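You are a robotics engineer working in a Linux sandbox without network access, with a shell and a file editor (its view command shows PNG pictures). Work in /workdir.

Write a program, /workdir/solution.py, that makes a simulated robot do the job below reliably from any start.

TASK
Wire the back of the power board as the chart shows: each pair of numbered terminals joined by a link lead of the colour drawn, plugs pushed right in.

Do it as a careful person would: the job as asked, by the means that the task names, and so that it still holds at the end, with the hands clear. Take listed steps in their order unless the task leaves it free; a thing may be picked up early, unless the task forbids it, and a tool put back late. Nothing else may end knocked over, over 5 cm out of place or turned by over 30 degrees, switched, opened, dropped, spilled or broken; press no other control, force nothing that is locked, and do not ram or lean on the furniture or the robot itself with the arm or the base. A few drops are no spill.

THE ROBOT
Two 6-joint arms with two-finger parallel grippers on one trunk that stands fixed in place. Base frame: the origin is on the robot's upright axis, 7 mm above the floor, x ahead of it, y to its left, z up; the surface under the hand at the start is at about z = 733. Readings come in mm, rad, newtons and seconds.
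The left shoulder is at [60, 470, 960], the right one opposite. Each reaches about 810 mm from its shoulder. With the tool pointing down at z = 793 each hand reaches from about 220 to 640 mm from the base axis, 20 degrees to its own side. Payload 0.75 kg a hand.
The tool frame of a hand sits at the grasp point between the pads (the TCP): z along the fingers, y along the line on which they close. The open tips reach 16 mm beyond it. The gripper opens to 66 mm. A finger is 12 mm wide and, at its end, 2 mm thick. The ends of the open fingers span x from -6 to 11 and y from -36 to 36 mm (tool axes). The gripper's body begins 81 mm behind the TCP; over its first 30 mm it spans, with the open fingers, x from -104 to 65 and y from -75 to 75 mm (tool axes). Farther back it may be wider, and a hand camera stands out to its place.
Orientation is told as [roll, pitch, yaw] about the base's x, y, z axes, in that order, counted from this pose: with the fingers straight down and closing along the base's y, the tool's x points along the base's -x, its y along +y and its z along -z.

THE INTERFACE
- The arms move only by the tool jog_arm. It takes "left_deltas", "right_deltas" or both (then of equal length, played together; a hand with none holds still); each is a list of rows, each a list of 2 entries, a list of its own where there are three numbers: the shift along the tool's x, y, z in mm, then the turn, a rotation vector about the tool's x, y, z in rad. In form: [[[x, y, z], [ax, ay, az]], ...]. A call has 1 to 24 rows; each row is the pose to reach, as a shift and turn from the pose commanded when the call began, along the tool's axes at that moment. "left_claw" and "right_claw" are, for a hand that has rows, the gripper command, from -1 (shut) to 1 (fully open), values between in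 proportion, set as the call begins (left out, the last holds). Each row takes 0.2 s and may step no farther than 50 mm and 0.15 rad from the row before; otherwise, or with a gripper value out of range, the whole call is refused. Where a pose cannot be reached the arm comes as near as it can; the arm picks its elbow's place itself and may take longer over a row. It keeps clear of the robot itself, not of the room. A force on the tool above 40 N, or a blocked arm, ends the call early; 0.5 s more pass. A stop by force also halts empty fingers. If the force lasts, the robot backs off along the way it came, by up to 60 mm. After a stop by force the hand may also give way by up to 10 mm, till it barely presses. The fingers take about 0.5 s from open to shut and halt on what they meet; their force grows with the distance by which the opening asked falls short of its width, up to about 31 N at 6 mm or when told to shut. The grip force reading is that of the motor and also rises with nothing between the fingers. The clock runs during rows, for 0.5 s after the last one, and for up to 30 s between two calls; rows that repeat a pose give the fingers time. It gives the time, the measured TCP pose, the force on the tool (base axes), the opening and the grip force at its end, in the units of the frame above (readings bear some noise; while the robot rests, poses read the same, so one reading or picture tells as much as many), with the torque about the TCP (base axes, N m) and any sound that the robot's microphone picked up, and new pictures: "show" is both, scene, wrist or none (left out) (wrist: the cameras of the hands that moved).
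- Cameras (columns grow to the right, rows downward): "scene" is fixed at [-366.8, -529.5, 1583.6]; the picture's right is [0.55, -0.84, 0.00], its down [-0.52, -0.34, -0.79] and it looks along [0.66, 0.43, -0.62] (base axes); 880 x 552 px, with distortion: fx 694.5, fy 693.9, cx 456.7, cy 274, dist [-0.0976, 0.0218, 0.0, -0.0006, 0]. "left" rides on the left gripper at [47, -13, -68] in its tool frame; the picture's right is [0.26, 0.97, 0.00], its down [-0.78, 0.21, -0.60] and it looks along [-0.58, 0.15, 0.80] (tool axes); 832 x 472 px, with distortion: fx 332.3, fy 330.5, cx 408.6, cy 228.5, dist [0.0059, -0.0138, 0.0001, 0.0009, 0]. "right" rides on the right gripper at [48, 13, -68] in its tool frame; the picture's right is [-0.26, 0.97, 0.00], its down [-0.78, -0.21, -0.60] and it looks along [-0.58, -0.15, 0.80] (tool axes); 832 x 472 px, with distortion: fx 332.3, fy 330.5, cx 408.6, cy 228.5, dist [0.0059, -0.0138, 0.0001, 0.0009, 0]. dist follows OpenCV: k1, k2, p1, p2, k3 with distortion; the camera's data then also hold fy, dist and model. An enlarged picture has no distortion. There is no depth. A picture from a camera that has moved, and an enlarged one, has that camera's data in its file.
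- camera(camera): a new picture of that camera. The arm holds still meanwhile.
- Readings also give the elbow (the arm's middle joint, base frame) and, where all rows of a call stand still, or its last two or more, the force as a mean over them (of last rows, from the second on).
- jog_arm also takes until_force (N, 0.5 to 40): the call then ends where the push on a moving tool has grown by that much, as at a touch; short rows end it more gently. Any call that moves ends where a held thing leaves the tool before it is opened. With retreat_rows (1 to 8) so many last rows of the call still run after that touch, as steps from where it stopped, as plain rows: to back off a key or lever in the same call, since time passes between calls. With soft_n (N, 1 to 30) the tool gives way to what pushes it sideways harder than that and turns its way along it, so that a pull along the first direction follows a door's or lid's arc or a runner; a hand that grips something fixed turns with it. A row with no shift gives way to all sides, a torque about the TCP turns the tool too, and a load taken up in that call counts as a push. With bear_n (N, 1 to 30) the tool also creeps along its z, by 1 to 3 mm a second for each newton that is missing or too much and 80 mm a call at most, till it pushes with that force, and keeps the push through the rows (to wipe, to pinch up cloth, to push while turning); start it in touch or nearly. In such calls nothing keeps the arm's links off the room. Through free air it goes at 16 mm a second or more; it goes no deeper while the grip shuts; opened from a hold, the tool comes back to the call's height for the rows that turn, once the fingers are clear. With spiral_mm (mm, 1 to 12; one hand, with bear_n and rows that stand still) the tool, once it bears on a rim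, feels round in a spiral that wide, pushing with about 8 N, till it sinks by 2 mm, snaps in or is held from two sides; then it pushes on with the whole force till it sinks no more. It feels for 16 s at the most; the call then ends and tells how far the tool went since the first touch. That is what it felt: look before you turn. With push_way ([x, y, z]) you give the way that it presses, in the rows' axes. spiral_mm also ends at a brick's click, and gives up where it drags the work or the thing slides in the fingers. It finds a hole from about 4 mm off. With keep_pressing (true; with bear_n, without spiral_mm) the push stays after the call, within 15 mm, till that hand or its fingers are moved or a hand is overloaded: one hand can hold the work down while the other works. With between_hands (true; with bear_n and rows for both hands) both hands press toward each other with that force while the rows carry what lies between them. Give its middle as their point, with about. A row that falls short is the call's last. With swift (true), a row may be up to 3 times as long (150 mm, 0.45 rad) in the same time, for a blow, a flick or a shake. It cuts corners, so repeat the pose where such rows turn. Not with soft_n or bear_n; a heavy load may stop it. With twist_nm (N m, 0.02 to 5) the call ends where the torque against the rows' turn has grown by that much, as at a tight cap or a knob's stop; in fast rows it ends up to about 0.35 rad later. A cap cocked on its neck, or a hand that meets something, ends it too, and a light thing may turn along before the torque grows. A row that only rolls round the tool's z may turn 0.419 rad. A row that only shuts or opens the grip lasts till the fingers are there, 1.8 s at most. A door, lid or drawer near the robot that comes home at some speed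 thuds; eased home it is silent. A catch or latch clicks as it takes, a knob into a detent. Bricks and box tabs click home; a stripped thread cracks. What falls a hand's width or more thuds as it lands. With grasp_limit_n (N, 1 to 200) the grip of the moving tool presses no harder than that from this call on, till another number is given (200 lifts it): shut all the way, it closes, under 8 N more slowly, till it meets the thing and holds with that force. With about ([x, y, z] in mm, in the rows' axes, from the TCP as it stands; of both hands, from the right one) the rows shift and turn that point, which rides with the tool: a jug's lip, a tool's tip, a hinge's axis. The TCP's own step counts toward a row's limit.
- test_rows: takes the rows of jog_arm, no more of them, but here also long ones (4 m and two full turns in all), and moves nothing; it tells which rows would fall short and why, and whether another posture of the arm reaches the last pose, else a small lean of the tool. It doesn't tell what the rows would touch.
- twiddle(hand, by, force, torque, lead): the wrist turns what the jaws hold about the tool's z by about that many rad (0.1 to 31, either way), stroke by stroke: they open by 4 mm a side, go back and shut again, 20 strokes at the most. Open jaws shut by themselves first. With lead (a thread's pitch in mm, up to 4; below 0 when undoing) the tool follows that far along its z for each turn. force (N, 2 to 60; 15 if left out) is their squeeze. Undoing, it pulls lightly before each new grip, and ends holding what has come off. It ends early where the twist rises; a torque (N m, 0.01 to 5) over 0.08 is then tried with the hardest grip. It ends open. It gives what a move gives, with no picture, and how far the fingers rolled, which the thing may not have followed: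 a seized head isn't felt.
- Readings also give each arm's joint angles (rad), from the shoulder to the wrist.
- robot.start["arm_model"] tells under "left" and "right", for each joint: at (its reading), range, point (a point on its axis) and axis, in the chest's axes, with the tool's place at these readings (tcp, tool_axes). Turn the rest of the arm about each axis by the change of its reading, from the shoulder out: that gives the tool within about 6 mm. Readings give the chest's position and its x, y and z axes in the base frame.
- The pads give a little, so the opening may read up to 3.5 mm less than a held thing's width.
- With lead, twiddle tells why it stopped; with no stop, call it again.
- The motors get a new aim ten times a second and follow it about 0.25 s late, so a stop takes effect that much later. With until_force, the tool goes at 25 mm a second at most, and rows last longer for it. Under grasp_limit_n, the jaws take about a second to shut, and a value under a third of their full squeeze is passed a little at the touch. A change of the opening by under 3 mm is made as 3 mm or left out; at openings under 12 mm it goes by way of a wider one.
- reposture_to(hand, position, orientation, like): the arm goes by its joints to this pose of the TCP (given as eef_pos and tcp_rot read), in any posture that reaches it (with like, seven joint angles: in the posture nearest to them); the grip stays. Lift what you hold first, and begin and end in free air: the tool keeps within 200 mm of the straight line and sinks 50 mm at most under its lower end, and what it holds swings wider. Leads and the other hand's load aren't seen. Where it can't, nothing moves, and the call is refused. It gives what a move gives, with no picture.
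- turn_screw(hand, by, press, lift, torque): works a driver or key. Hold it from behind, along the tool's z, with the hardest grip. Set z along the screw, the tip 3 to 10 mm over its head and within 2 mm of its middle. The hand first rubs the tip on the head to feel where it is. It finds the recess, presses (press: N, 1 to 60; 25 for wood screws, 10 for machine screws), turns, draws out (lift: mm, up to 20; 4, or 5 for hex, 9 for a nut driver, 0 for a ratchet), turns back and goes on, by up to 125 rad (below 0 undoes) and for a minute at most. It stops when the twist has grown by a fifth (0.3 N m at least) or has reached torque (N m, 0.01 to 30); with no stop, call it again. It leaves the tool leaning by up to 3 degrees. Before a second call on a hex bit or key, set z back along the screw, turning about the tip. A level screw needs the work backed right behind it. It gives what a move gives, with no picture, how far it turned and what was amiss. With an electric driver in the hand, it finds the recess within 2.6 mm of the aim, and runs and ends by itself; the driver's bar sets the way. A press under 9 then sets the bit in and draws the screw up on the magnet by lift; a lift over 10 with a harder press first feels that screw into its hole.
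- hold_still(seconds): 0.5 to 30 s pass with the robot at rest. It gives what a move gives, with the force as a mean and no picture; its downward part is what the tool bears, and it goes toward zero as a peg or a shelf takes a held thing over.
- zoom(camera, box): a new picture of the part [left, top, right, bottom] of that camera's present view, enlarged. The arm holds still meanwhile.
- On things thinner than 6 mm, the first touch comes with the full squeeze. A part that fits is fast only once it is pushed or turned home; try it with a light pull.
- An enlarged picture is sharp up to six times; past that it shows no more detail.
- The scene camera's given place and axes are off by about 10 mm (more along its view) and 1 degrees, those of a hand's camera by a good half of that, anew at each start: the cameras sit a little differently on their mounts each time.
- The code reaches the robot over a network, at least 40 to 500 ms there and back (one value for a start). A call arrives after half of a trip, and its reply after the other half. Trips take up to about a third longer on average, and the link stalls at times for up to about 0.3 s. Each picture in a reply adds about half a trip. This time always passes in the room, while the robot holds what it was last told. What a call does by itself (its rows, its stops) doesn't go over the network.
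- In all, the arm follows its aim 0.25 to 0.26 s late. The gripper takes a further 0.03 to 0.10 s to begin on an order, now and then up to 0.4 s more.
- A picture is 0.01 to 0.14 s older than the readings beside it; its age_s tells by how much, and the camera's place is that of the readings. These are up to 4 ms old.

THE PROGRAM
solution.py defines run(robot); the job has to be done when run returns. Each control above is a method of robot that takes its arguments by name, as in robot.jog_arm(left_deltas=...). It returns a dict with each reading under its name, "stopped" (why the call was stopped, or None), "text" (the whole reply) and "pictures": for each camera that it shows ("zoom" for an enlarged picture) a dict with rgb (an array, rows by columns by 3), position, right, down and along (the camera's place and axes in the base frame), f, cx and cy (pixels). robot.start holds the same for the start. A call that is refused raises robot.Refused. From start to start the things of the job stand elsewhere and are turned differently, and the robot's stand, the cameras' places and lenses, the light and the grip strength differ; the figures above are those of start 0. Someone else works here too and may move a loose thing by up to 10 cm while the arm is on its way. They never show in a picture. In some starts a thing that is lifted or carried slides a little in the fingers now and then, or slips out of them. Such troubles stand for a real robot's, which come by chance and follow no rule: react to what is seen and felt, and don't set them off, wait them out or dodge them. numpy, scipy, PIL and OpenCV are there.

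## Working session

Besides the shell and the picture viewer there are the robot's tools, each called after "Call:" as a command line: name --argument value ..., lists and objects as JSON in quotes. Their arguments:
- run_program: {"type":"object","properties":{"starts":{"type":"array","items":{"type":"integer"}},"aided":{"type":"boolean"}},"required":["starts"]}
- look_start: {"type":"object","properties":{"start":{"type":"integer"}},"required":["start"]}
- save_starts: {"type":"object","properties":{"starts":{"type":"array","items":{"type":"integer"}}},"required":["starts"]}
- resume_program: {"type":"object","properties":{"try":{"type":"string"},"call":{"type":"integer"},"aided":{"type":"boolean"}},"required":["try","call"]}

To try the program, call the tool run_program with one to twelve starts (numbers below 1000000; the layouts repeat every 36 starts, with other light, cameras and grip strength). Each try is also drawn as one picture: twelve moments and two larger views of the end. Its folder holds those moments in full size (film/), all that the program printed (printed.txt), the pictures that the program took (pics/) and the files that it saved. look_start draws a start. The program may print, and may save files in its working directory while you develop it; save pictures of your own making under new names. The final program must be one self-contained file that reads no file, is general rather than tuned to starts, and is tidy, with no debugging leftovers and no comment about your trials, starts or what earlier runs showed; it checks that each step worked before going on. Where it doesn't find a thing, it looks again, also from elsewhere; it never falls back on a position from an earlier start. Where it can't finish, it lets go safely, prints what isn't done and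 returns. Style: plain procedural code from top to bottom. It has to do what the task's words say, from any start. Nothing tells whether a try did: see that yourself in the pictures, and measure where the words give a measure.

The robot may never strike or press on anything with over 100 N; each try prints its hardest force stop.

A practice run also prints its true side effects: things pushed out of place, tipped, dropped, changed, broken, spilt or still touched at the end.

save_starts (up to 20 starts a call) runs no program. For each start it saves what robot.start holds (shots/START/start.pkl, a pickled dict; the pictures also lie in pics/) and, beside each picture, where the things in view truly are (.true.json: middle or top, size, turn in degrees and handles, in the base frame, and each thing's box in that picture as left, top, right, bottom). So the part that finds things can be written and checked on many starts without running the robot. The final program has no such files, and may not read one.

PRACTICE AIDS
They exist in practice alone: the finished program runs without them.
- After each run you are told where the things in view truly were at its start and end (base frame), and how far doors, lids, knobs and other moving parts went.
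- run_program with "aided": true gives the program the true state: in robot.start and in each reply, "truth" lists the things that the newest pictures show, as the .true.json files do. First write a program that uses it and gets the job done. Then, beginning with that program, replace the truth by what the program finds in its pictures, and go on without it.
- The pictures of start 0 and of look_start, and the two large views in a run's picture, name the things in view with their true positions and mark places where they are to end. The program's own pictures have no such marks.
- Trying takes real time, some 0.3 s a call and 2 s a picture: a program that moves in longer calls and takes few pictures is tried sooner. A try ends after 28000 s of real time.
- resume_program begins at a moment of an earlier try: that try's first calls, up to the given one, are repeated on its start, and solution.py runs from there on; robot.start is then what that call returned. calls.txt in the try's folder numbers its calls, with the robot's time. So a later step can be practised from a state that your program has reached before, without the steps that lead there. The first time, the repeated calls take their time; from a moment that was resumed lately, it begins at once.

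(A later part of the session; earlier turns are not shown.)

Call:
run_program --starts '[0,2,3,10,17,23]' --aided true

```text
start 0: the program ran to its end; ended at 1844 s after 1296 calls; force stops 13, the hardest at 45 N; side effects: none; picture: runs/027_start0/film.png
truly, at the start (base frame, mm): yellow link lead middle [507.0, 532.0, 735.0]; yellow link plug middle [480.0, 590.0, 738.0], turned 77.0 degrees; yellow link plug middle [414.0, 558.0, 738.0], turned 66.0 degrees; green link lead middle [372.0, 432.0, 747.0]; green link plug middle [234.0, 435.0, 750.0], turned 93.0 degrees; green link plug middle [296.0, 390.0, 750.0], turned 107.0 degrees; red link lead middle [331.0, 358.0, 747.0]; red link plug middle [264.0, 373.0, 750.0], turned 84.0 degrees; red link plug middle [256.0, 343.0, 750.0], turned 92.0 degrees; black link lead middle [369.0, 294.0, 747.0]; black link plug middle [252.0, 312.0, 750.0], turned 113.0 degrees; black link plug middle [266.0, 233.0, 750.0], turned 85.0 degrees; yellow link lead middle [414.0, -530.0, 735.0]; yellow link plug middle [360.0, -471.0, 738.0], turned 54.0 degrees; yellow link plug middle [341.0, -497.0, 738.0], turned 54.0 degrees; black link lead middle [342.0, -163.0, 747.0]
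truly, at the end (base frame, mm): yellow link lead middle [407.0, 38.0, 829.0]; yellow link plug middle [386.0, 11.0, 796.0], turned -171.0 degrees; yellow link plug middle [397.0, 68.0, 796.0], turned -159.0 degrees; green link lead middle [363.0, 28.0, 826.0]; green link plug middle [393.0, -84.0, 796.0], turned -177.0 degrees; green link plug middle [339.0, 175.0, 796.0], turned 39.0 degrees; red link lead middle [421.0, 146.0, 839.0]; red link plug middle [384.0, 123.0, 796.0], turned -111.0 degrees; red link plug middle [395.0, 177.0, 796.0], turned 50.0 degrees; black link lead middle [345.0, 51.0, 811.0]; black link plug middle [349.0, -85.0, 796.0], turned -124.0 degrees; black link plug middle [367.0, 176.0, 796.0], turned 38.0 degrees; yellow link lead middle [409.0, 15.0, 841.0]; yellow link plug middle [393.0, -46.0, 796.0], turned 120.0 degrees; yellow link plug middle [369.0, 67.0, 796.0], turned -63.0 degrees; black link lead middle [343.0, 31.0, 827.0]
[220] Socket 8: the pin did not find socket 8
[282] Socket 8: socket 8 is not to be seen
[373] Socket 9: a plug was not where it had been seen
[382] Socket 9: a plug was not where it had been seen
[435] Socket 9: a plug has turned in the fingers
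[580] Socket 7: a plug sits awkwardly in the fingers
[708] Socket 5: the right hand lost its plug
[820] Socket 10: a plug was not where it had been seen
[836] Socket 10: the right hand lost its plug
[848] Socket 10: the right hand lost its plug
[860] Socket 10: a plug was not where it had been seen
[871] Socket 10: a black plug lies where it cannot be taken
[885] Socket 10: a plug was not where it had been seen
[899] Socket 10: the right hand lost its plug
[1083] Socket 3: stopped in row 2 (left hand): the force on the tool passed i
[1146] Socket 13: stopped in row 2 (left hand): the force on the tool passed 
[1159] Socket 13: stopped in row 2 (left hand): the force on the tool passed 
[1198] Socket 13: a plug sits awkwardly in the fingers
[1234] Socket 13: no plug shows in the left hand
[1296] fitted 14

start 2: the program ran to its end; ended at 2111 s after 1489 calls; force stops 3, the hardest at 45 N; side effects: none; picture: runs/027_start2/film.png
truly, at the start (base frame, mm): yellow link lead middle [582.0, 331.0, 737.0]; yellow link plug middle [528.0, 388.0, 740.0], turned 55.0 degrees; yellow link plug middle [510.0, 361.0, 740.0], turned 55.0 degrees; green link lead middle [551.0, 204.0, 753.0]; green link plug middle [495.0, 221.0, 751.0], turned 36.0 degrees; green link plug middle [442.0, 251.0, 751.0], turned 74.0 degrees; red link lead middle [509.0, 143.0, 750.0]; red link plug middle [453.0, 197.0, 752.0], turned 35.0 degrees; red link plug middle [459.0, 83.0, 752.0], turned 158.0 degrees; black link lead middle [533.0, 80.0, 748.0]; black link plug middle [438.0, 151.0, 751.0], turned 57.0 degrees; black link plug middle [435.0, 121.0, 751.0], turned 86.0 degrees; yellow link lead middle [538.0, -656.0, 737.0]; yellow link plug middle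 [519.0, -595.0, 740.0], turned 64.0 degrees; yellow link plug middle [446.0, -623.0, 740.0], turned 50.0 degrees; black link lead middle [442.0, -345.0, 749.0]
truly, at the end (base frame, mm): yellow link lead middle [538.0, -173.0, 838.0]; yellow link plug middle [510.0, -218.0, 794.0], turned 59.0 degrees; yellow link plug middle [509.0, -110.0, 794.0], turned -46.0 degrees; green link lead middle [503.0, -129.0, 826.0]; green link plug middle [504.0, -253.0, 794.0], turned 120.0 degrees; green link plug middle [501.0, -6.0, 794.0], turned -34.0 degrees; red link lead middle [491.0, -101.0, 819.0]; red link plug middle [503.0, -56.0, 794.0], turned -79.0 degrees; red link plug middle [483.0, -106.0, 794.0], turned 68.0 degrees; black link lead middle [519.0, -53.0, 785.0]; black link plug middle [407.0, -31.0, 751.0], turned 152.0 degrees; black link plug middle [565.0, 40.0, 754.0], turned -179.0 degrees; yellow link lead middle [523.0, -154.0, 814.0]; yellow link plug middle [514.0, -164.0, 794.0], turned 107.0 degrees; yellow link plug middle [534.0, -115.0, 794.0], turned 95.0 degrees; black link lead middle [460.0, -185.0, 797.0]
[114] Socket 1: the right hand lost its plug
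[127] Socket 1: the right hand lost its plug
[188] Socket 1: a plug has turned in the fingers
[221] Socket 1: a plug has turned in the fingers
[267] Socket 1: a plug sits awkwardly in the fingers
[461] Socket 8: the pin jammed in socket 8
[609] Socket 11: the pin jammed in socket 11
[750] Socket 7: the pin jammed in socket 7
[1107] Socket 2: a plug sits awkwardly in the fingers
[1138] Socket 2: a plug sits awkwardly in the fingers
[1170] Socket 2: a plug sits awkwardly in the fingers
[1204] Socket 2: a plug sits awkwardly in the fingers
[1223] Socket 2: the right hand lost its plug
[1250] Socket 2: a plug sits awkwardly in the fingers
[1283] Socket 2: a plug has turned in the fingers
[1489] fitted 12

start 3: the program ran to its end; ended at 2062 s after 1262 calls; force stops 9, the hardest at 46 N; side effects: none; picture: runs/027_start3/film.png
truly, at the start (base frame, mm): yellow link lead middle [607.0, 560.0, 743.0]; yellow link plug middle [545.0, 600.0, 746.0], turned 67.0 degrees; yellow link plug middle [531.0, 588.0, 746.0], turned 66.0 degrees; green link lead middle [437.0, 401.0, 754.0]; green link plug middle [344.0, 421.0, 757.0], turned 94.0 degrees; green link plug middle [312.0, 407.0, 757.0], turned 101.0 degrees; red link lead middle [366.0, 360.0, 755.0]; red link plug middle [294.0, 328.0, 757.0], turned 137.0 degrees; red link plug middle [325.0, 320.0, 757.0], turned 98.0 degrees; black link lead middle [475.0, 285.0, 754.0]; black link plug middle [354.0, 282.0, 757.0], turned 97.0 degrees; black link plug middle [383.0, 239.0, 757.0], turned 120.0 degrees; yellow link lead middle [668.0, -512.0, 743.0]; yellow link plug middle [608.0, -467.0, 746.0], turned 83.0 degrees; yellow link plug middle [578.0, -526.0, 746.0], turned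 88.0 degrees; black link lead middle [444.0, -171.0, 754.0]
truly, at the end (base frame, mm): yellow link lead middle [502.0, 28.0, 833.0]; yellow link plug middle [469.0, 12.0, 801.0], turned -136.0 degrees; yellow link plug middle [480.0, 66.0, 801.0], turned 74.0 degrees; green link lead middle [429.0, 57.0, 808.0]; green link plug middle [477.0, -80.0, 801.0], turned -129.0 degrees; green link plug middle [425.0, 170.0, 801.0], turned 79.0 degrees; red link lead middle [507.0, 135.0, 831.0]; red link plug middle [468.0, 119.0, 801.0], turned -86.0 degrees; red link plug middle [478.0, 171.0, 801.0], turned 86.0 degrees; black link lead middle [423.0, 66.0, 808.0]; black link plug middle [451.0, 170.0, 801.0], turned 64.0 degrees; black link plug middle [435.0, -81.0, 801.0], turned 150.0 degrees; yellow link lead middle [471.0, 7.0, 820.0]; yellow link plug middle [476.0, -43.0, 801.0], turned 112.0 degrees; yellow link plug middle [453.0, 66.0, 801.0], turned -103.0 degrees; black link lead middle [422.0, -20.0, 803.0]
[158] Socket 4: the pin jammed in socket 4
[359] Socket 11: a plug sits awkwardly in the fingers
[484] Socket 5: the right hand lost its plug
[940] Socket 3: the pin jammed in socket 3
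[1001] Socket 3: the pin jammed in socket 3
[1070] Socket 3: the pin jammed in socket 3
[1193] Socket 13: socket 13 is not to be seen
[1262] fitted 14

start 10: the program ran to its end; ended at 4213 s after 2447 calls; force stops 3, the hardest at 47 N; side effects: none; picture: runs/027_start10/film.png
truly, at the start (base frame, mm): yellow link lead middle [619.0, 622.0, 749.0]; yellow link plug middle [543.0, 617.0, 749.0], turned 86.0 degrees; yellow link plug middle [543.0, 627.0, 749.0], turned 83.0 degrees; green link lead middle [502.0, 411.0, 758.0]; green link plug middle [414.0, 428.0, 760.0], turned 28.0 degrees; green link plug middle [405.0, 390.0, 761.0], turned 88.0 degrees; red link lead middle [436.0, 328.0, 758.0]; red link plug middle [382.0, 380.0, 760.0], turned 72.0 degrees; red link plug middle [368.0, 333.0, 760.0], turned 45.0 degrees; black link lead middle [476.0, 319.0, 758.0]; black link plug middle [385.0, 244.0, 760.0], turned 100.0 degrees; black link plug middle [387.0, 282.0, 760.0], turned 93.0 degrees; yellow link lead middle [618.0, -491.0, 746.0]; yellow link plug middle [557.0, -441.0, 749.0], turned 62.0 degrees; yellow link plug middle [542.0, -469.0, 749.0], turned 62.0 degrees; black link lead middle [520.0, -102.0, 757.0]
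truly, at the end (base frame, mm): yellow link lead middle [492.0, 119.0, 799.0]; yellow link plug middle [473.0, 130.0, 778.0], turned 0.0 degrees; yellow link plug middle [544.0, 103.0, 812.0], turned -120.0 degrees; green link lead middle [460.0, 101.0, 796.0]; green link plug middle [482.0, 201.0, 808.0], turned 43.0 degrees; green link plug middle [389.0, -8.0, 761.0], turned -169.0 degrees; red link lead middle [495.0, 166.0, 831.0]; red link plug middle [528.0, 155.0, 811.0], turned 60.0 degrees; red link plug middle [535.0, 206.0, 812.0], turned 86.0 degrees; black link lead middle [464.0, 113.0, 783.0]; black link plug middle [380.0, 224.0, 763.0], turned -34.0 degrees; black link plug middle [407.0, 36.0, 762.0], turned 113.0 degrees; yellow link lead middle [373.0, 164.0, 775.0]; yellow link plug middle [378.0, 169.0, 760.0], turned -97.0 degrees; yellow link plug middle [413.0, 174.0, 760.0], turned 76.0 degrees; black link lead middle [470.0, -74.0, 767.0]
[123] Socket 4: a plug has turned in the fingers
[179] Socket 4: a plug would not swivel
[250] Socket 8: the left hand lost its plug
[297] Socket 8: a plug would not swivel
[431] Socket 9: socket 9 is not to be seen
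[435] While getting clear: stopped in row 8 (left hand): the force on the tool passed its limit a
[442] Socket 9: a yellow plug lies where it cannot be taken
[455] Socket 9: a plug was not where it had been seen
[467] Socket 9: a plug was not where it had been seen
[484] Socket 9: a plug was not where it had been seen
[499] Socket 9: a plug was not where it had been seen
[507] Socket 9: a yellow plug lies where it cannot be taken
[523] Socket 9: a plug was not where it had been seen
[595] Socket 7: socket 7 is not to be seen
[643] Socket 7: socket 7 is not to be seen
[692] Socket 7: socket 7 is not to be seen
[721] Socket 7: something is in the left hand's way
[738] Socket 7: a plug's place stayed unclear
[787] Socket 7: a plug would not swivel
[835] Socket 7: socket 7 is not to be seen
[923] Socket 5: socket 5 is not to be seen
[975] Socket 5: socket 5 is not to be seen
[1064] Socket 5: the pin did not find socket 5
[1119] Socket 5: a plug would not swivel
[1158] Socket 5: socket 5 is not to be seen
[1237] Socket 5: the pin did not find socket 5
[1296] Socket 5: a plug would not swivel
[1334] Socket 10: socket 10 is not to be seen
[1374] Socket 10: socket 10 is not to be seen
[1423] Socket 10: socket 10 is not to be seen
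[1460] Socket 10: socket 10 is not to be seen
[1511] Socket 10: a plug would not swivel
[1557] Socket 10: socket 10 is not to be seen
[1606] Socket 10: a plug would not swivel
[1667] Socket 10: socket 10 is not to be seen
[1705] Socket 14: socket 14 is not to be seen
[1750] Socket 14: socket 14 is not to be seen
[1813] Socket 14: socket 14 is not to be seen
[1857] Socket 14: socket 14 is not to be seen
[1908] Socket 14: a plug would not swivel
[1952] Socket 14: socket 14 is not to be seen
[2000] Socket 14: socket 14 is not to be seen
[2059] Socket 3: the pin jammed in socket 3
[2136] Socket 13: stopped in row 4 (left hand): the force on the tool passed 
[2179] Socket 13: socket 13 is not to be seen
[2213] Socket 13: socket 13 is not to be seen
[2261] Socket 13: socket 13 is not to be seen
[2308] Socket 13: socket 13 is not to be seen
[2354] Socket 13: socket 13 is not to be seen
[2398] Socket 13: socket 13 is not to be seen
[2434] Socket 13: socket 13 is not to be seen
[2447] fitted 4

start 17: the program ran to its end; ended at 1684 s after 1191 calls; force stops 2, the hardest at 44 N; side effects: none; picture: runs/027_start17/film.png
truly, at the start (base frame, mm): yellow link lead middle [705.0, 343.0, 751.0]; yellow link plug middle [645.0, 395.0, 753.0], turned 61.0 degrees; yellow link plug middle [629.0, 367.0, 753.0], turned 61.0 degrees; green link lead middle [465.0, 280.0, 761.0]; green link plug middle [347.0, 249.0, 765.0], turned 140.0 degrees; green link plug middle [377.0, 246.0, 765.0], turned 83.0 degrees; red link lead middle [455.0, 197.0, 762.0]; red link plug middle [412.0, 200.0, 765.0], turned 142.0 degrees; red link plug middle [374.0, 179.0, 765.0], turned 88.0 degrees; black link lead middle [494.0, 114.0, 762.0]; black link plug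 middle [416.0, 134.0, 765.0], turned 143.0 degrees; black link plug middle [384.0, 126.0, 765.0], turned 32.0 degrees; yellow link lead middle [574.0, -653.0, 751.0]; yellow link plug middle [531.0, -570.0, 753.0], turned 36.0 degrees; yellow link plug middle [492.0, -700.0, 753.0], turned 119.0 degrees; black link lead middle [491.0, -322.0, 762.0]
truly, at the end (base frame, mm): yellow link lead middle [497.0, -133.0, 825.0]; yellow link plug middle [480.0, -86.0, 809.0], turned 42.0 degrees; yellow link plug middle [494.0, -197.0, 809.0], turned 141.0 degrees; green link lead middle [465.0, -101.0, 820.0]; green link plug middle [492.0, -233.0, 809.0], turned -35.0 degrees; green link plug middle [460.0, 20.0, 809.0], turned 143.0 degrees; red link lead middle [528.0, -16.0, 866.0]; red link plug middle [498.0, -34.0, 809.0], turned -86.0 degrees; red link plug middle [513.0, 16.0, 809.0], turned 51.0 degrees; black link lead middle [463.0, -107.0, 819.0]; black link plug middle [486.0, 18.0, 809.0], turned -119.0 degrees; black link plug middle [449.0, -230.0, 809.0], turned -34.0 degrees; yellow link lead middle [518.0, -122.0, 856.0]; yellow link plug middle [492.0, -141.0, 809.0], turned 140.0 degrees; yellow link plug middle [507.0, -88.0, 809.0], turned -81.0 degrees; black link lead middle [478.0, -215.0, 820.0]
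[132] Socket 4: something is in the left hand's way
[555] Socket 5: a plug would not swivel
[590] Socket 5: a plug sits awkwardly in the fingers
[625] Socket 5: socket 5 is not to be seen
[764] Socket 10: a plug has turned in the fingers
[872] Socket 2: a plug sits awkwardly in the fingers
[907] Socket 2: a plug sits awkwardly in the fingers
[1191] fitted 14

start 23: the program ran to its end; ended at 2037 s after 1243 calls; force stops 8, the hardest at 43 N; side effects: none; picture: runs/027_start23/film.png
truly, at the start (base frame, mm): yellow link lead middle [540.0, 508.0, 749.0]; yellow link plug middle [481.0, 562.0, 752.0], turned 59.0 degrees; yellow link plug middle [465.0, 534.0, 752.0], turned 59.0 degrees; green link lead middle [473.0, 290.0, 761.0]; green link plug middle [401.0, 316.0, 763.0], turned 154.0 degrees; green link plug middle [367.0, 323.0, 763.0], turned 35.0 degrees; red link lead middle [419.0, 263.0, 761.0]; red link plug middle [348.0, 275.0, 763.0], turned 93.0 degrees; red link plug middle [350.0, 245.0, 763.0], turned 93.0 degrees; black link lead middle [473.0, 213.0, 761.0]; black link plug middle [352.0, 209.0, 763.0], turned 94.0 degrees; black link plug middle [376.0, 160.0, 763.0], turned 131.0 degrees; yellow link lead middle [596.0, -592.0, 749.0]; yellow link plug middle [530.0, -548.0, 752.0], turned 67.0 degrees; yellow link plug middle [518.0, -577.0, 752.0], turned 67.0 degrees; black link lead middle [484.0, -249.0, 760.0]
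truly, at the end (base frame, mm): yellow link lead middle [509.0, -60.0, 825.0]; yellow link plug middle [485.0, -9.0, 808.0], turned 23.0 degrees; yellow link plug middle [512.0, -118.0, 814.0], turned 160.0 degrees; green link lead middle [465.0, -11.0, 830.0]; green link plug middle [453.0, 95.0, 808.0], turned 57.0 degrees; green link plug middle [514.0, -155.0, 808.0], turned -147.0 degrees; red link lead middle [534.0, 67.0, 849.0]; red link plug middle [498.0, 46.0, 808.0], turned -121.0 degrees; red link plug middle [507.0, 98.0, 808.0], turned 84.0 degrees; black link lead middle [451.0, 11.0, 819.0]; black link plug middle [480.0, 96.0, 808.0], turned 42.0 degrees; black link plug middle [481.0, -156.0, 802.0], turned 175.0 degrees; yellow link lead middle [547.0, -29.0, 862.0]; yellow link plug middle [512.0, -8.0, 808.0], turned 94.0 degrees; yellow link plug middle [504.0, -62.0, 808.0], turned 108.0 degrees; black link lead middle [449.0, -80.0, 818.0]
[252] Socket 8: a plug was not where it had been seen
[670] Socket 10: socket 10 is not to be seen
[712] Socket 10: socket 10 is not to be seen
[752] Socket 10: socket 10 is not to be seen
[794] Socket 10: socket 10 is not to be seen
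[829] Socket 10: socket 10 is not to be seen
[886] Socket 10: the pin jammed in socket 10
[1243] fitted 14
```

```bash
cd /workdir && ls && wc -l src/*.py dev/*.py && cat build.py && cat src/a_head.py src/b_kin.py src/c_motion.py
```

```text
build.py
dev
dm.py
ld.py
lg.py
montage.py
mp.py
pics
runs
shots
solution.py
src
st.py
st2.py
start0
t1.py
t10.py
t11.py
t12.py
t13.py
t2.py
t20.py
t21.py
t22.py
t23.py
t24.py
t25.py
t26.py
t3.py
t4.py
t5.py
t6.py
t7.py
t8.py
t9.py
tmp
   51 src/a_head.py
   88 src/b_kin.py
  158 src/c_motion.py
  278 src/d_board.py
  123 src/e_plugs.py
   71 src/f_room.py
  199 src/g_pick.py
  138 src/h_fit.py
  144 src/j_job.py
  127 dev/dbg.py
   18 dev/e1.py
    6 dev/e10.py
   16 dev/e11.py
   15 dev/e12.py
   11 dev/e13.py
   19 dev/e14.py
   18 dev/e15.py
   20 dev/e2.py
   18 dev/e3.py
   30 dev/e4.py
   16 dev/e5.py
    5 dev/e6.py
   24 dev/e7.py
   16 dev/e8.py
    8 dev/e9.py
    6 dev/full.py
   20 dev/kin.py
   66 dev/lib0.py
   10 dev/mv0.py
   57 dev/vis0.py
 1776 total
import sys,glob,pickle,zlib,base64
# build.py [driver [checkpoint]]
src=''.join(open(f).read() for f in sorted(glob.glob('src/*.py')))
if len(sys.argv)>1:
    src+=open('dev/dbg.py').read()
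    if len(sys.argv)>2:
        f=glob.glob(sys.argv[2])[0]; b=open(f,'rb').read(); print(f,'call',pickle.loads(b)[0])
        src+='STATE=%r\n'%base64.b64encode(zlib.compress(b))
    src+=open('dev/'+sys.argv[1]+'.py').read()
open('solution.py','w').write(src.rstrip()+'\n')
compile(src,'solution.py','exec')
"""Wire the power board with seven link leads.

The board's sockets serve as a calibration target for both arms and hand cameras.  Each plug is
picked up from above, swivelled in the fingers until it points out of them, and pushed into its
socket.  Lengths are in mm and angles in rad.
"""
from types import SimpleNamespace

import cv2
import numpy as np
from scipy.optimize import least_squares
from scipy.spatial.transform import Rotation

HANDS = ("left", "right")
SIDE = {"left": 1, "right": -1}
OTHER = {"left": "right", "right": "left"}
UP = np.array([0.0, 0.0, 1.0])

# The chart's links, the far and short ones first.
LINKS = (("red", 1, 4), ("yellow", 8, 9), ("yellow", 7, 11), ("red", 5, 6), ("black", 10, 12), ("black", 2, 14),
         ("green", 3, 13))

# Terminals 1 to 14 on the board: x away from the robot, y to its left, at nominal size.
SOCKETS = np.array([(28, 131), (0, 131), (-28, 131), (16, 78), (-16, 78), (-28, 22), (0, 22), (28, 22),
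                    (16, -34), (-16, -34), (22, -92), (-22, -92), (22, -130), (-22, -130)], float)

TABLE, MAT = -52.0, -40.0  # levels under the terminals
# The mat, four corner stops, the plate and five blocks: least and most x, least and most y, and the top.
BOXES = ((-160, 95, -440, 400, MAT), (-73, -39, 143, 177, -30), (-73, -39, -164, -130, -30), (39, 73, 143, 177, -30),
         (39, 73, -164, -130, -30), (-63, 63, -153, 167, -23), (-42, 42, -140, -60, 0), (-31, 31, -45, -5, 0),
         (-42, 42, 11, 51, 0), (-31, 31, 67, 107, 0), (-42, 42, 119, 159, 0))
STOPS = {"left": (-68, 141.5, -35.5), "right": (-68, -128.5, -35.5)}  # where a pin bears on a front corner stop
PIN, BODY, TAIL, RADIUS = 14.0, 26.0, 10.0, 5.0  # a plug at nominal size

UPPER_ARM, FOREARM, HAND = np.array([60.0, 0.0, 300.0]), 300.0, 199.7
SPAN = 596.0  # from the shoulder to the wrist, at the most
TOOL_AXES = np.array([[0.0, 0.0, 1.0], [0.0, 1.0, 0.0], [-1.0, 0.0, 0.0]])
JOINT_LOW = np.array([-3.0, -1.7, 0.55, -2.9, 0.25, -2.9])
JOINT_HIGH = np.array([3.0, 1.17, 3.0, 2.9, 2.1, 2.9])
FINGERTIP = np.array([3.4, 0.0, 16.0])  # between the ends of the fingers, in the tool's frame
GRIP = np.array([3.4, 0.0, 11.2])  # where the fingers hold a plug
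STIFFNESS = np.array([68.0, 260.0, 250.0, 70.0, 150.0, 30.0])  # N m per rad
DEAD_BAND = np.array([2.5, 11.2, 7.3, 3.0, 3.4, 2.8]) / 1000

W = SimpleNamespace()  # what is known of the robot and the work in this run


class Trouble(Exception):
    """A step did not work out."""


# ---------------------------------------------------------------- geometry

def unit(v):
    return v / np.linalg.norm(v, axis=-1, keepdims=True)


def rot_x(a):
    c, s = np.cos(a), np.sin(a)
    return np.array([[1, 0, 0], [0, c, -s], [0, s, c]])


def rot_y(a):
    c, s = np.cos(a), np.sin(a)
    return np.array([[c, 0, s], [0, 1, 0], [-s, 0, c]])


def rot_z(a):
    c, s = np.cos(a), np.sin(a)
    return np.array([[c, -s, 0], [s, c, 0], [0, 0, 1]])


def from_rotvec(v):
    return cv2.Rodrigues(np.asarray(v, float))[0]


def to_rotvec(R):
    return Rotation.from_matrix(R).as_rotvec()


def heading(yaw):
    return np.array([np.cos(yaw), np.sin(yaw), 0.0])


def attitude(yaw, tilt=0.0, roll=0.0):
    """Tool axes with the fingers tilted from straight down toward the heading; the camera trails."""
    return rot_z(yaw) @ rot_y(-tilt) @ rot_x(roll) @ np.diag([-1.0, 1.0, -1.0])


def shoulder(hand):
    return np.array([60.0, 470.0 * SIDE[hand], 960.0]) + W.stand[hand]


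def links(hand, q):
    """Joint axes, a point on each, and the tool's place and axes."""
    s, base = SIDE[hand], shoulder(hand)
    waist = rot_z(-s * q[0])
    elbow = base + waist @ rot_y(q[1]) @ UPPER_ARM
    forearm = waist @ rot_y(q[1] + q[2] - np.pi / 2)
    wrist = elbow + FOREARM * forearm[:, 0]
    bent = forearm @ rot_x(-s * q[3]) @ rot_y(q[4])
    axes = np.array([-s * UP, waist[:, 1], waist[:, 1], -s * forearm[:, 0], bent[:, 1], -s * bent[:, 0]])
    points = np.array([base, base, elbow, wrist, wrist, wrist])
    return axes, points, wrist + HAND * bent[:, 0], bent @ rot_x(-s * q[5]) @ TOOL_AXES


def forward(hand, q):
    return links(hand, q)[2:]


def inverse(hand, p, R):
    """Joint angles for a tool pose, elbow up and wrist unflipped; None beyond reach."""
    s, upper = SIDE[hand], np.linalg.norm(UPPER_ARM)
    w = p - HAND * R[:, 2] - shoulder(hand)
    d = np.linalg.norm(w)
    if not 100 < d < upper + FOREARM - 0.5:
        return None
    azimuth, crank = np.arctan2(w[1], w[0]), np.arctan2(UPPER_ARM[0], UPPER_ARM[2])
    lift = (np.arctan2(np.hypot(w[0], w[1]), w[2]) - crank
            - np.arccos((upper ** 2 + d ** 2 - FOREARM ** 2) / (2 * upper * d)))
    bend = np.pi + crank - np.arccos((upper ** 2 + FOREARM ** 2 - d ** 2) / (2 * upper * FOREARM))
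    M = (rot_z(azimuth) @ rot_y(lift + bend - np.pi / 2)).T @ R @ TOOL_AXES.T
    return np.array([-s * azimuth, lift, bend, -s * np.arctan2(M[1, 0], -M[2, 0]),
                     np.arccos(np.clip(M[0, 0], -1, 1)), -s * np.arctan2(M[0, 1], M[0, 2])])


def joint_margin(hand, q):
    """How far the true joint angles q keep from the limits and from the stretched or straight-wrist postures."""
    if q is None:
        return -1.0
    q = q - W.offset[hand]
    return min((q - JOINT_LOW).min(), (JOINT_HIGH - q).min())


def jacobian(hand, q, point):
    axes, points = links(hand, q)[:2]
    return np.cross(axes, point - points).T


# ---------------------------------------------------------------- motion

def read_pose(hand):
    rpy = W.reading[hand + "_tcp_rot"]
    return np.array(W.reading[hand + "_eef_pos"], float), Rotation.from_euler("xyz", rpy).as_matrix() @ attitude(0)


def read_joints(hand):
    """Motor angles; the tool pose is told more finely than the angles themselves."""
    told = np.delete(np.array(W.reading[hand + "_joint angles"], float), 2)
    p, R = read_pose(hand)
    solved = inverse(hand, p + W.stand[hand], R)
    return solved if solved is not None and np.abs(solved - told).max() < 0.02 else told


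def joints(hand):
    return read_joints(hand) + W.offset[hand]


def pose(hand):
    return forward(hand, joints(hand))


def opening(hand):
    return W.reading[hand + "_gripper_width"]


def jog(hand, rows, width=None, **options):
    options[hand + "_deltas"] = [[[float(v) for v in shift], [float(v) for v in turn]] for shift, turn in rows]
    if width is not None:
        options[hand + "_claw"] = float(np.clip(width / 33.0 - 1, -1, 1))
    W.reading = W.robot.jog_arm(**options)
    return W.reading["stopped"]


def slack(hand, q):
    """Each joint's sag and dead band; the shoulder's grow with the reach."""
    reach = np.linalg.norm((forward(hand, q)[0] - shoulder(hand))[:2])
    load = np.array([0, reach - 350, 0, 0, 0, 0]) / 1000
    return -0.04 * load, DEAD_BAND + 0.016 * load


def follow(hand, path, push=None, **options):
    """Run through true joint angles, leading each joint by its dead band.

    The joints are springs: with `push` (N) they are strained to press so at the end.  Without it the tool is
    taken to be free, and what it misses its goal by corrects the estimate of where the motors aim.
    """
    last, aims = joints(hand), [W.aim[hand] + W.offset[hand]]
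    sag, band = slack(hand, last)
    play = np.clip((aims[0] - last - sag - W.strain[hand]) / band, -1, 1)
    strain = np.zeros(6)
    if push is not None:
        p, R = forward(hand, path[-1])
        strain = jacobian(hand, path[-1], p + R @ FINGERTIP).T @ push / 1000 / STIFFNESS
    far = np.abs(path[-1] - last).max() > 0.2
    for row, q in enumerate(path, 1):
        strained = W.strain[hand] + (strain - W.strain[hand]) * row / len(path)
        urge = q - last + 0.5 * strain / len(path)
        play = np.where(np.abs(urge) > 0.0008 / len(path), np.sign(urge), 0.7 * play)
        sag, band = slack(hand, q)
        aims += joint_path(hand, aims[-1], q + sag + band * play + strained, 48, 0.145)
        last = q
    poses = [forward(hand, aim - W.offset[hand]) for aim in aims]
    for first in range(0, len(aims) - 1, 24):
        p, R = poses[first]
        stopped = jog(hand, [(R.T @ (a - p), to_rotvec(R.T @ A)) for a, A in poses[first + 1:first + 25]], **options)
        if stopped:
            forget_aim(hand)
            raise Trouble(stopped)
    gain = 0 if push is not None else 0.8 if far else 0.4
    W.aim[hand], W.strain[hand] = aims[-1] - W.offset[hand] + gain * (joints(hand) - last), strain


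def forget_aim(hand):
    W.aim[hand], W.strain[hand] = read_joints(hand) + slack(hand, joints(hand))[0], np.zeros(6)


def joint_path(hand, start, goal, step=30.0, turn=0.11):
    count = 1
    while True:
        path = np.linspace(start, goal, count + 1)
        poses = [forward(hand, q) for q in path]
        need = max(max(np.linalg.norm(a - b) / step, np.arccos(np.clip((np.sum(A * B) - 1) / 2, -1, 1)) / turn)
                   for (a, A), (b, B) in zip(poses, poses[1:]))
        if need <= 1:
            return list(path[1:])
        count = max(count + 1, int(np.ceil(count * need)))


def straight_path(hand, start, goal, step=30.0, turn=0.11):
    """Joint angles along a straight line between two tool poses; None where the arm cannot follow it."""
    (p, R), (p1, R1) = start, goal
    spin = to_rotvec(R1 @ R.T)
    count = int(max(np.linalg.norm(p1 - p) / step, np.linalg.norm(spin) / turn)) + 1
    path = [inverse(hand, p + (p1 - p) * t, from_rotvec(spin * t) @ R) for t in np.linspace(0, 1, count + 1)]
    if min(joint_margin(hand, q) for q in path[1:]) < -0.06:
        return None
    if path[0] is None or np.abs(np.diff(path, axis=0)).max() > 0.6:
        return None
    return path[1:]


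def swing(hand, q, **options):
    return follow(hand, joint_path(hand, joints(hand), q), **options)


def move(hand, p, R, step=30.0, turn=0.11, **options):
    path = straight_path(hand, pose(hand), (p, R), step, turn)
    if path is None:
        raise Trouble("the %s arm cannot make a move" % hand)
    return follow(hand, path, **options)


def lifted(hand, p, R, level):
    """A pose raised to a level, and drawn in as far as the arm needs for that."""
    p = np.r_[p[:2], max(p[2], level)]
    wrist = p - HAND * R[:, 2] - shoulder(hand)
    excess = np.linalg.norm(wrist[:2]) - np.sqrt(SPAN ** 2 - wrist[2] ** 2)
    return p - max(excess, 0) * unit(wrist * [1, 1, 0]), R


def travel(hand, p, R, level, **options):
    """Go up to a level, across without sinking under it, and down to a pose."""
    ends = []
    for end in (pose(hand), (p, R)):
        above = lifted(hand, *end, level)
        low, high = inverse(hand, *end), inverse(hand, *above)
        if low is None or high is None:
            raise Trouble("the %s arm cannot make a move" % hand)
        ends.append([low] + (straight_path(hand, end, above) or joint_path(hand, low, high)) + [high])
    across = joint_path(hand, ends[0][-1], ends[1][-1])
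    for q in across:
        point = forward(hand, q)[0]
        q[1] -= max(level - point[2], 0) / max(np.linalg.norm((point - shoulder(hand))[:2]), 200)
    return follow(hand, ends[0][1:] + across + ends[1][-2::-1], **options)


def shift(hand, by, **options):
    p, R = pose(hand)
    return move(hand, p + by, R, **options)


def settle(hand, p, R, tolerance=1.0, tries=4):
    """Correct the resting pose until the fingertips are where they should be."""
    for _ in range(tries):
        here, axes = pose(hand)
        if np.linalg.norm(here - p + 20 * (axes - R)[:, 2]) < tolerance:
            break
        move(hand, p, R)
        if np.linalg.norm(pose(hand)[0] - p) > 6:
            raise Trouble("something is in the %s hand's way" % hand)


def grip(hand, width, force=200):
    jog(hand, [(np.zeros(3), np.zeros(3))] * 3, width, grasp_limit_n=force)
```

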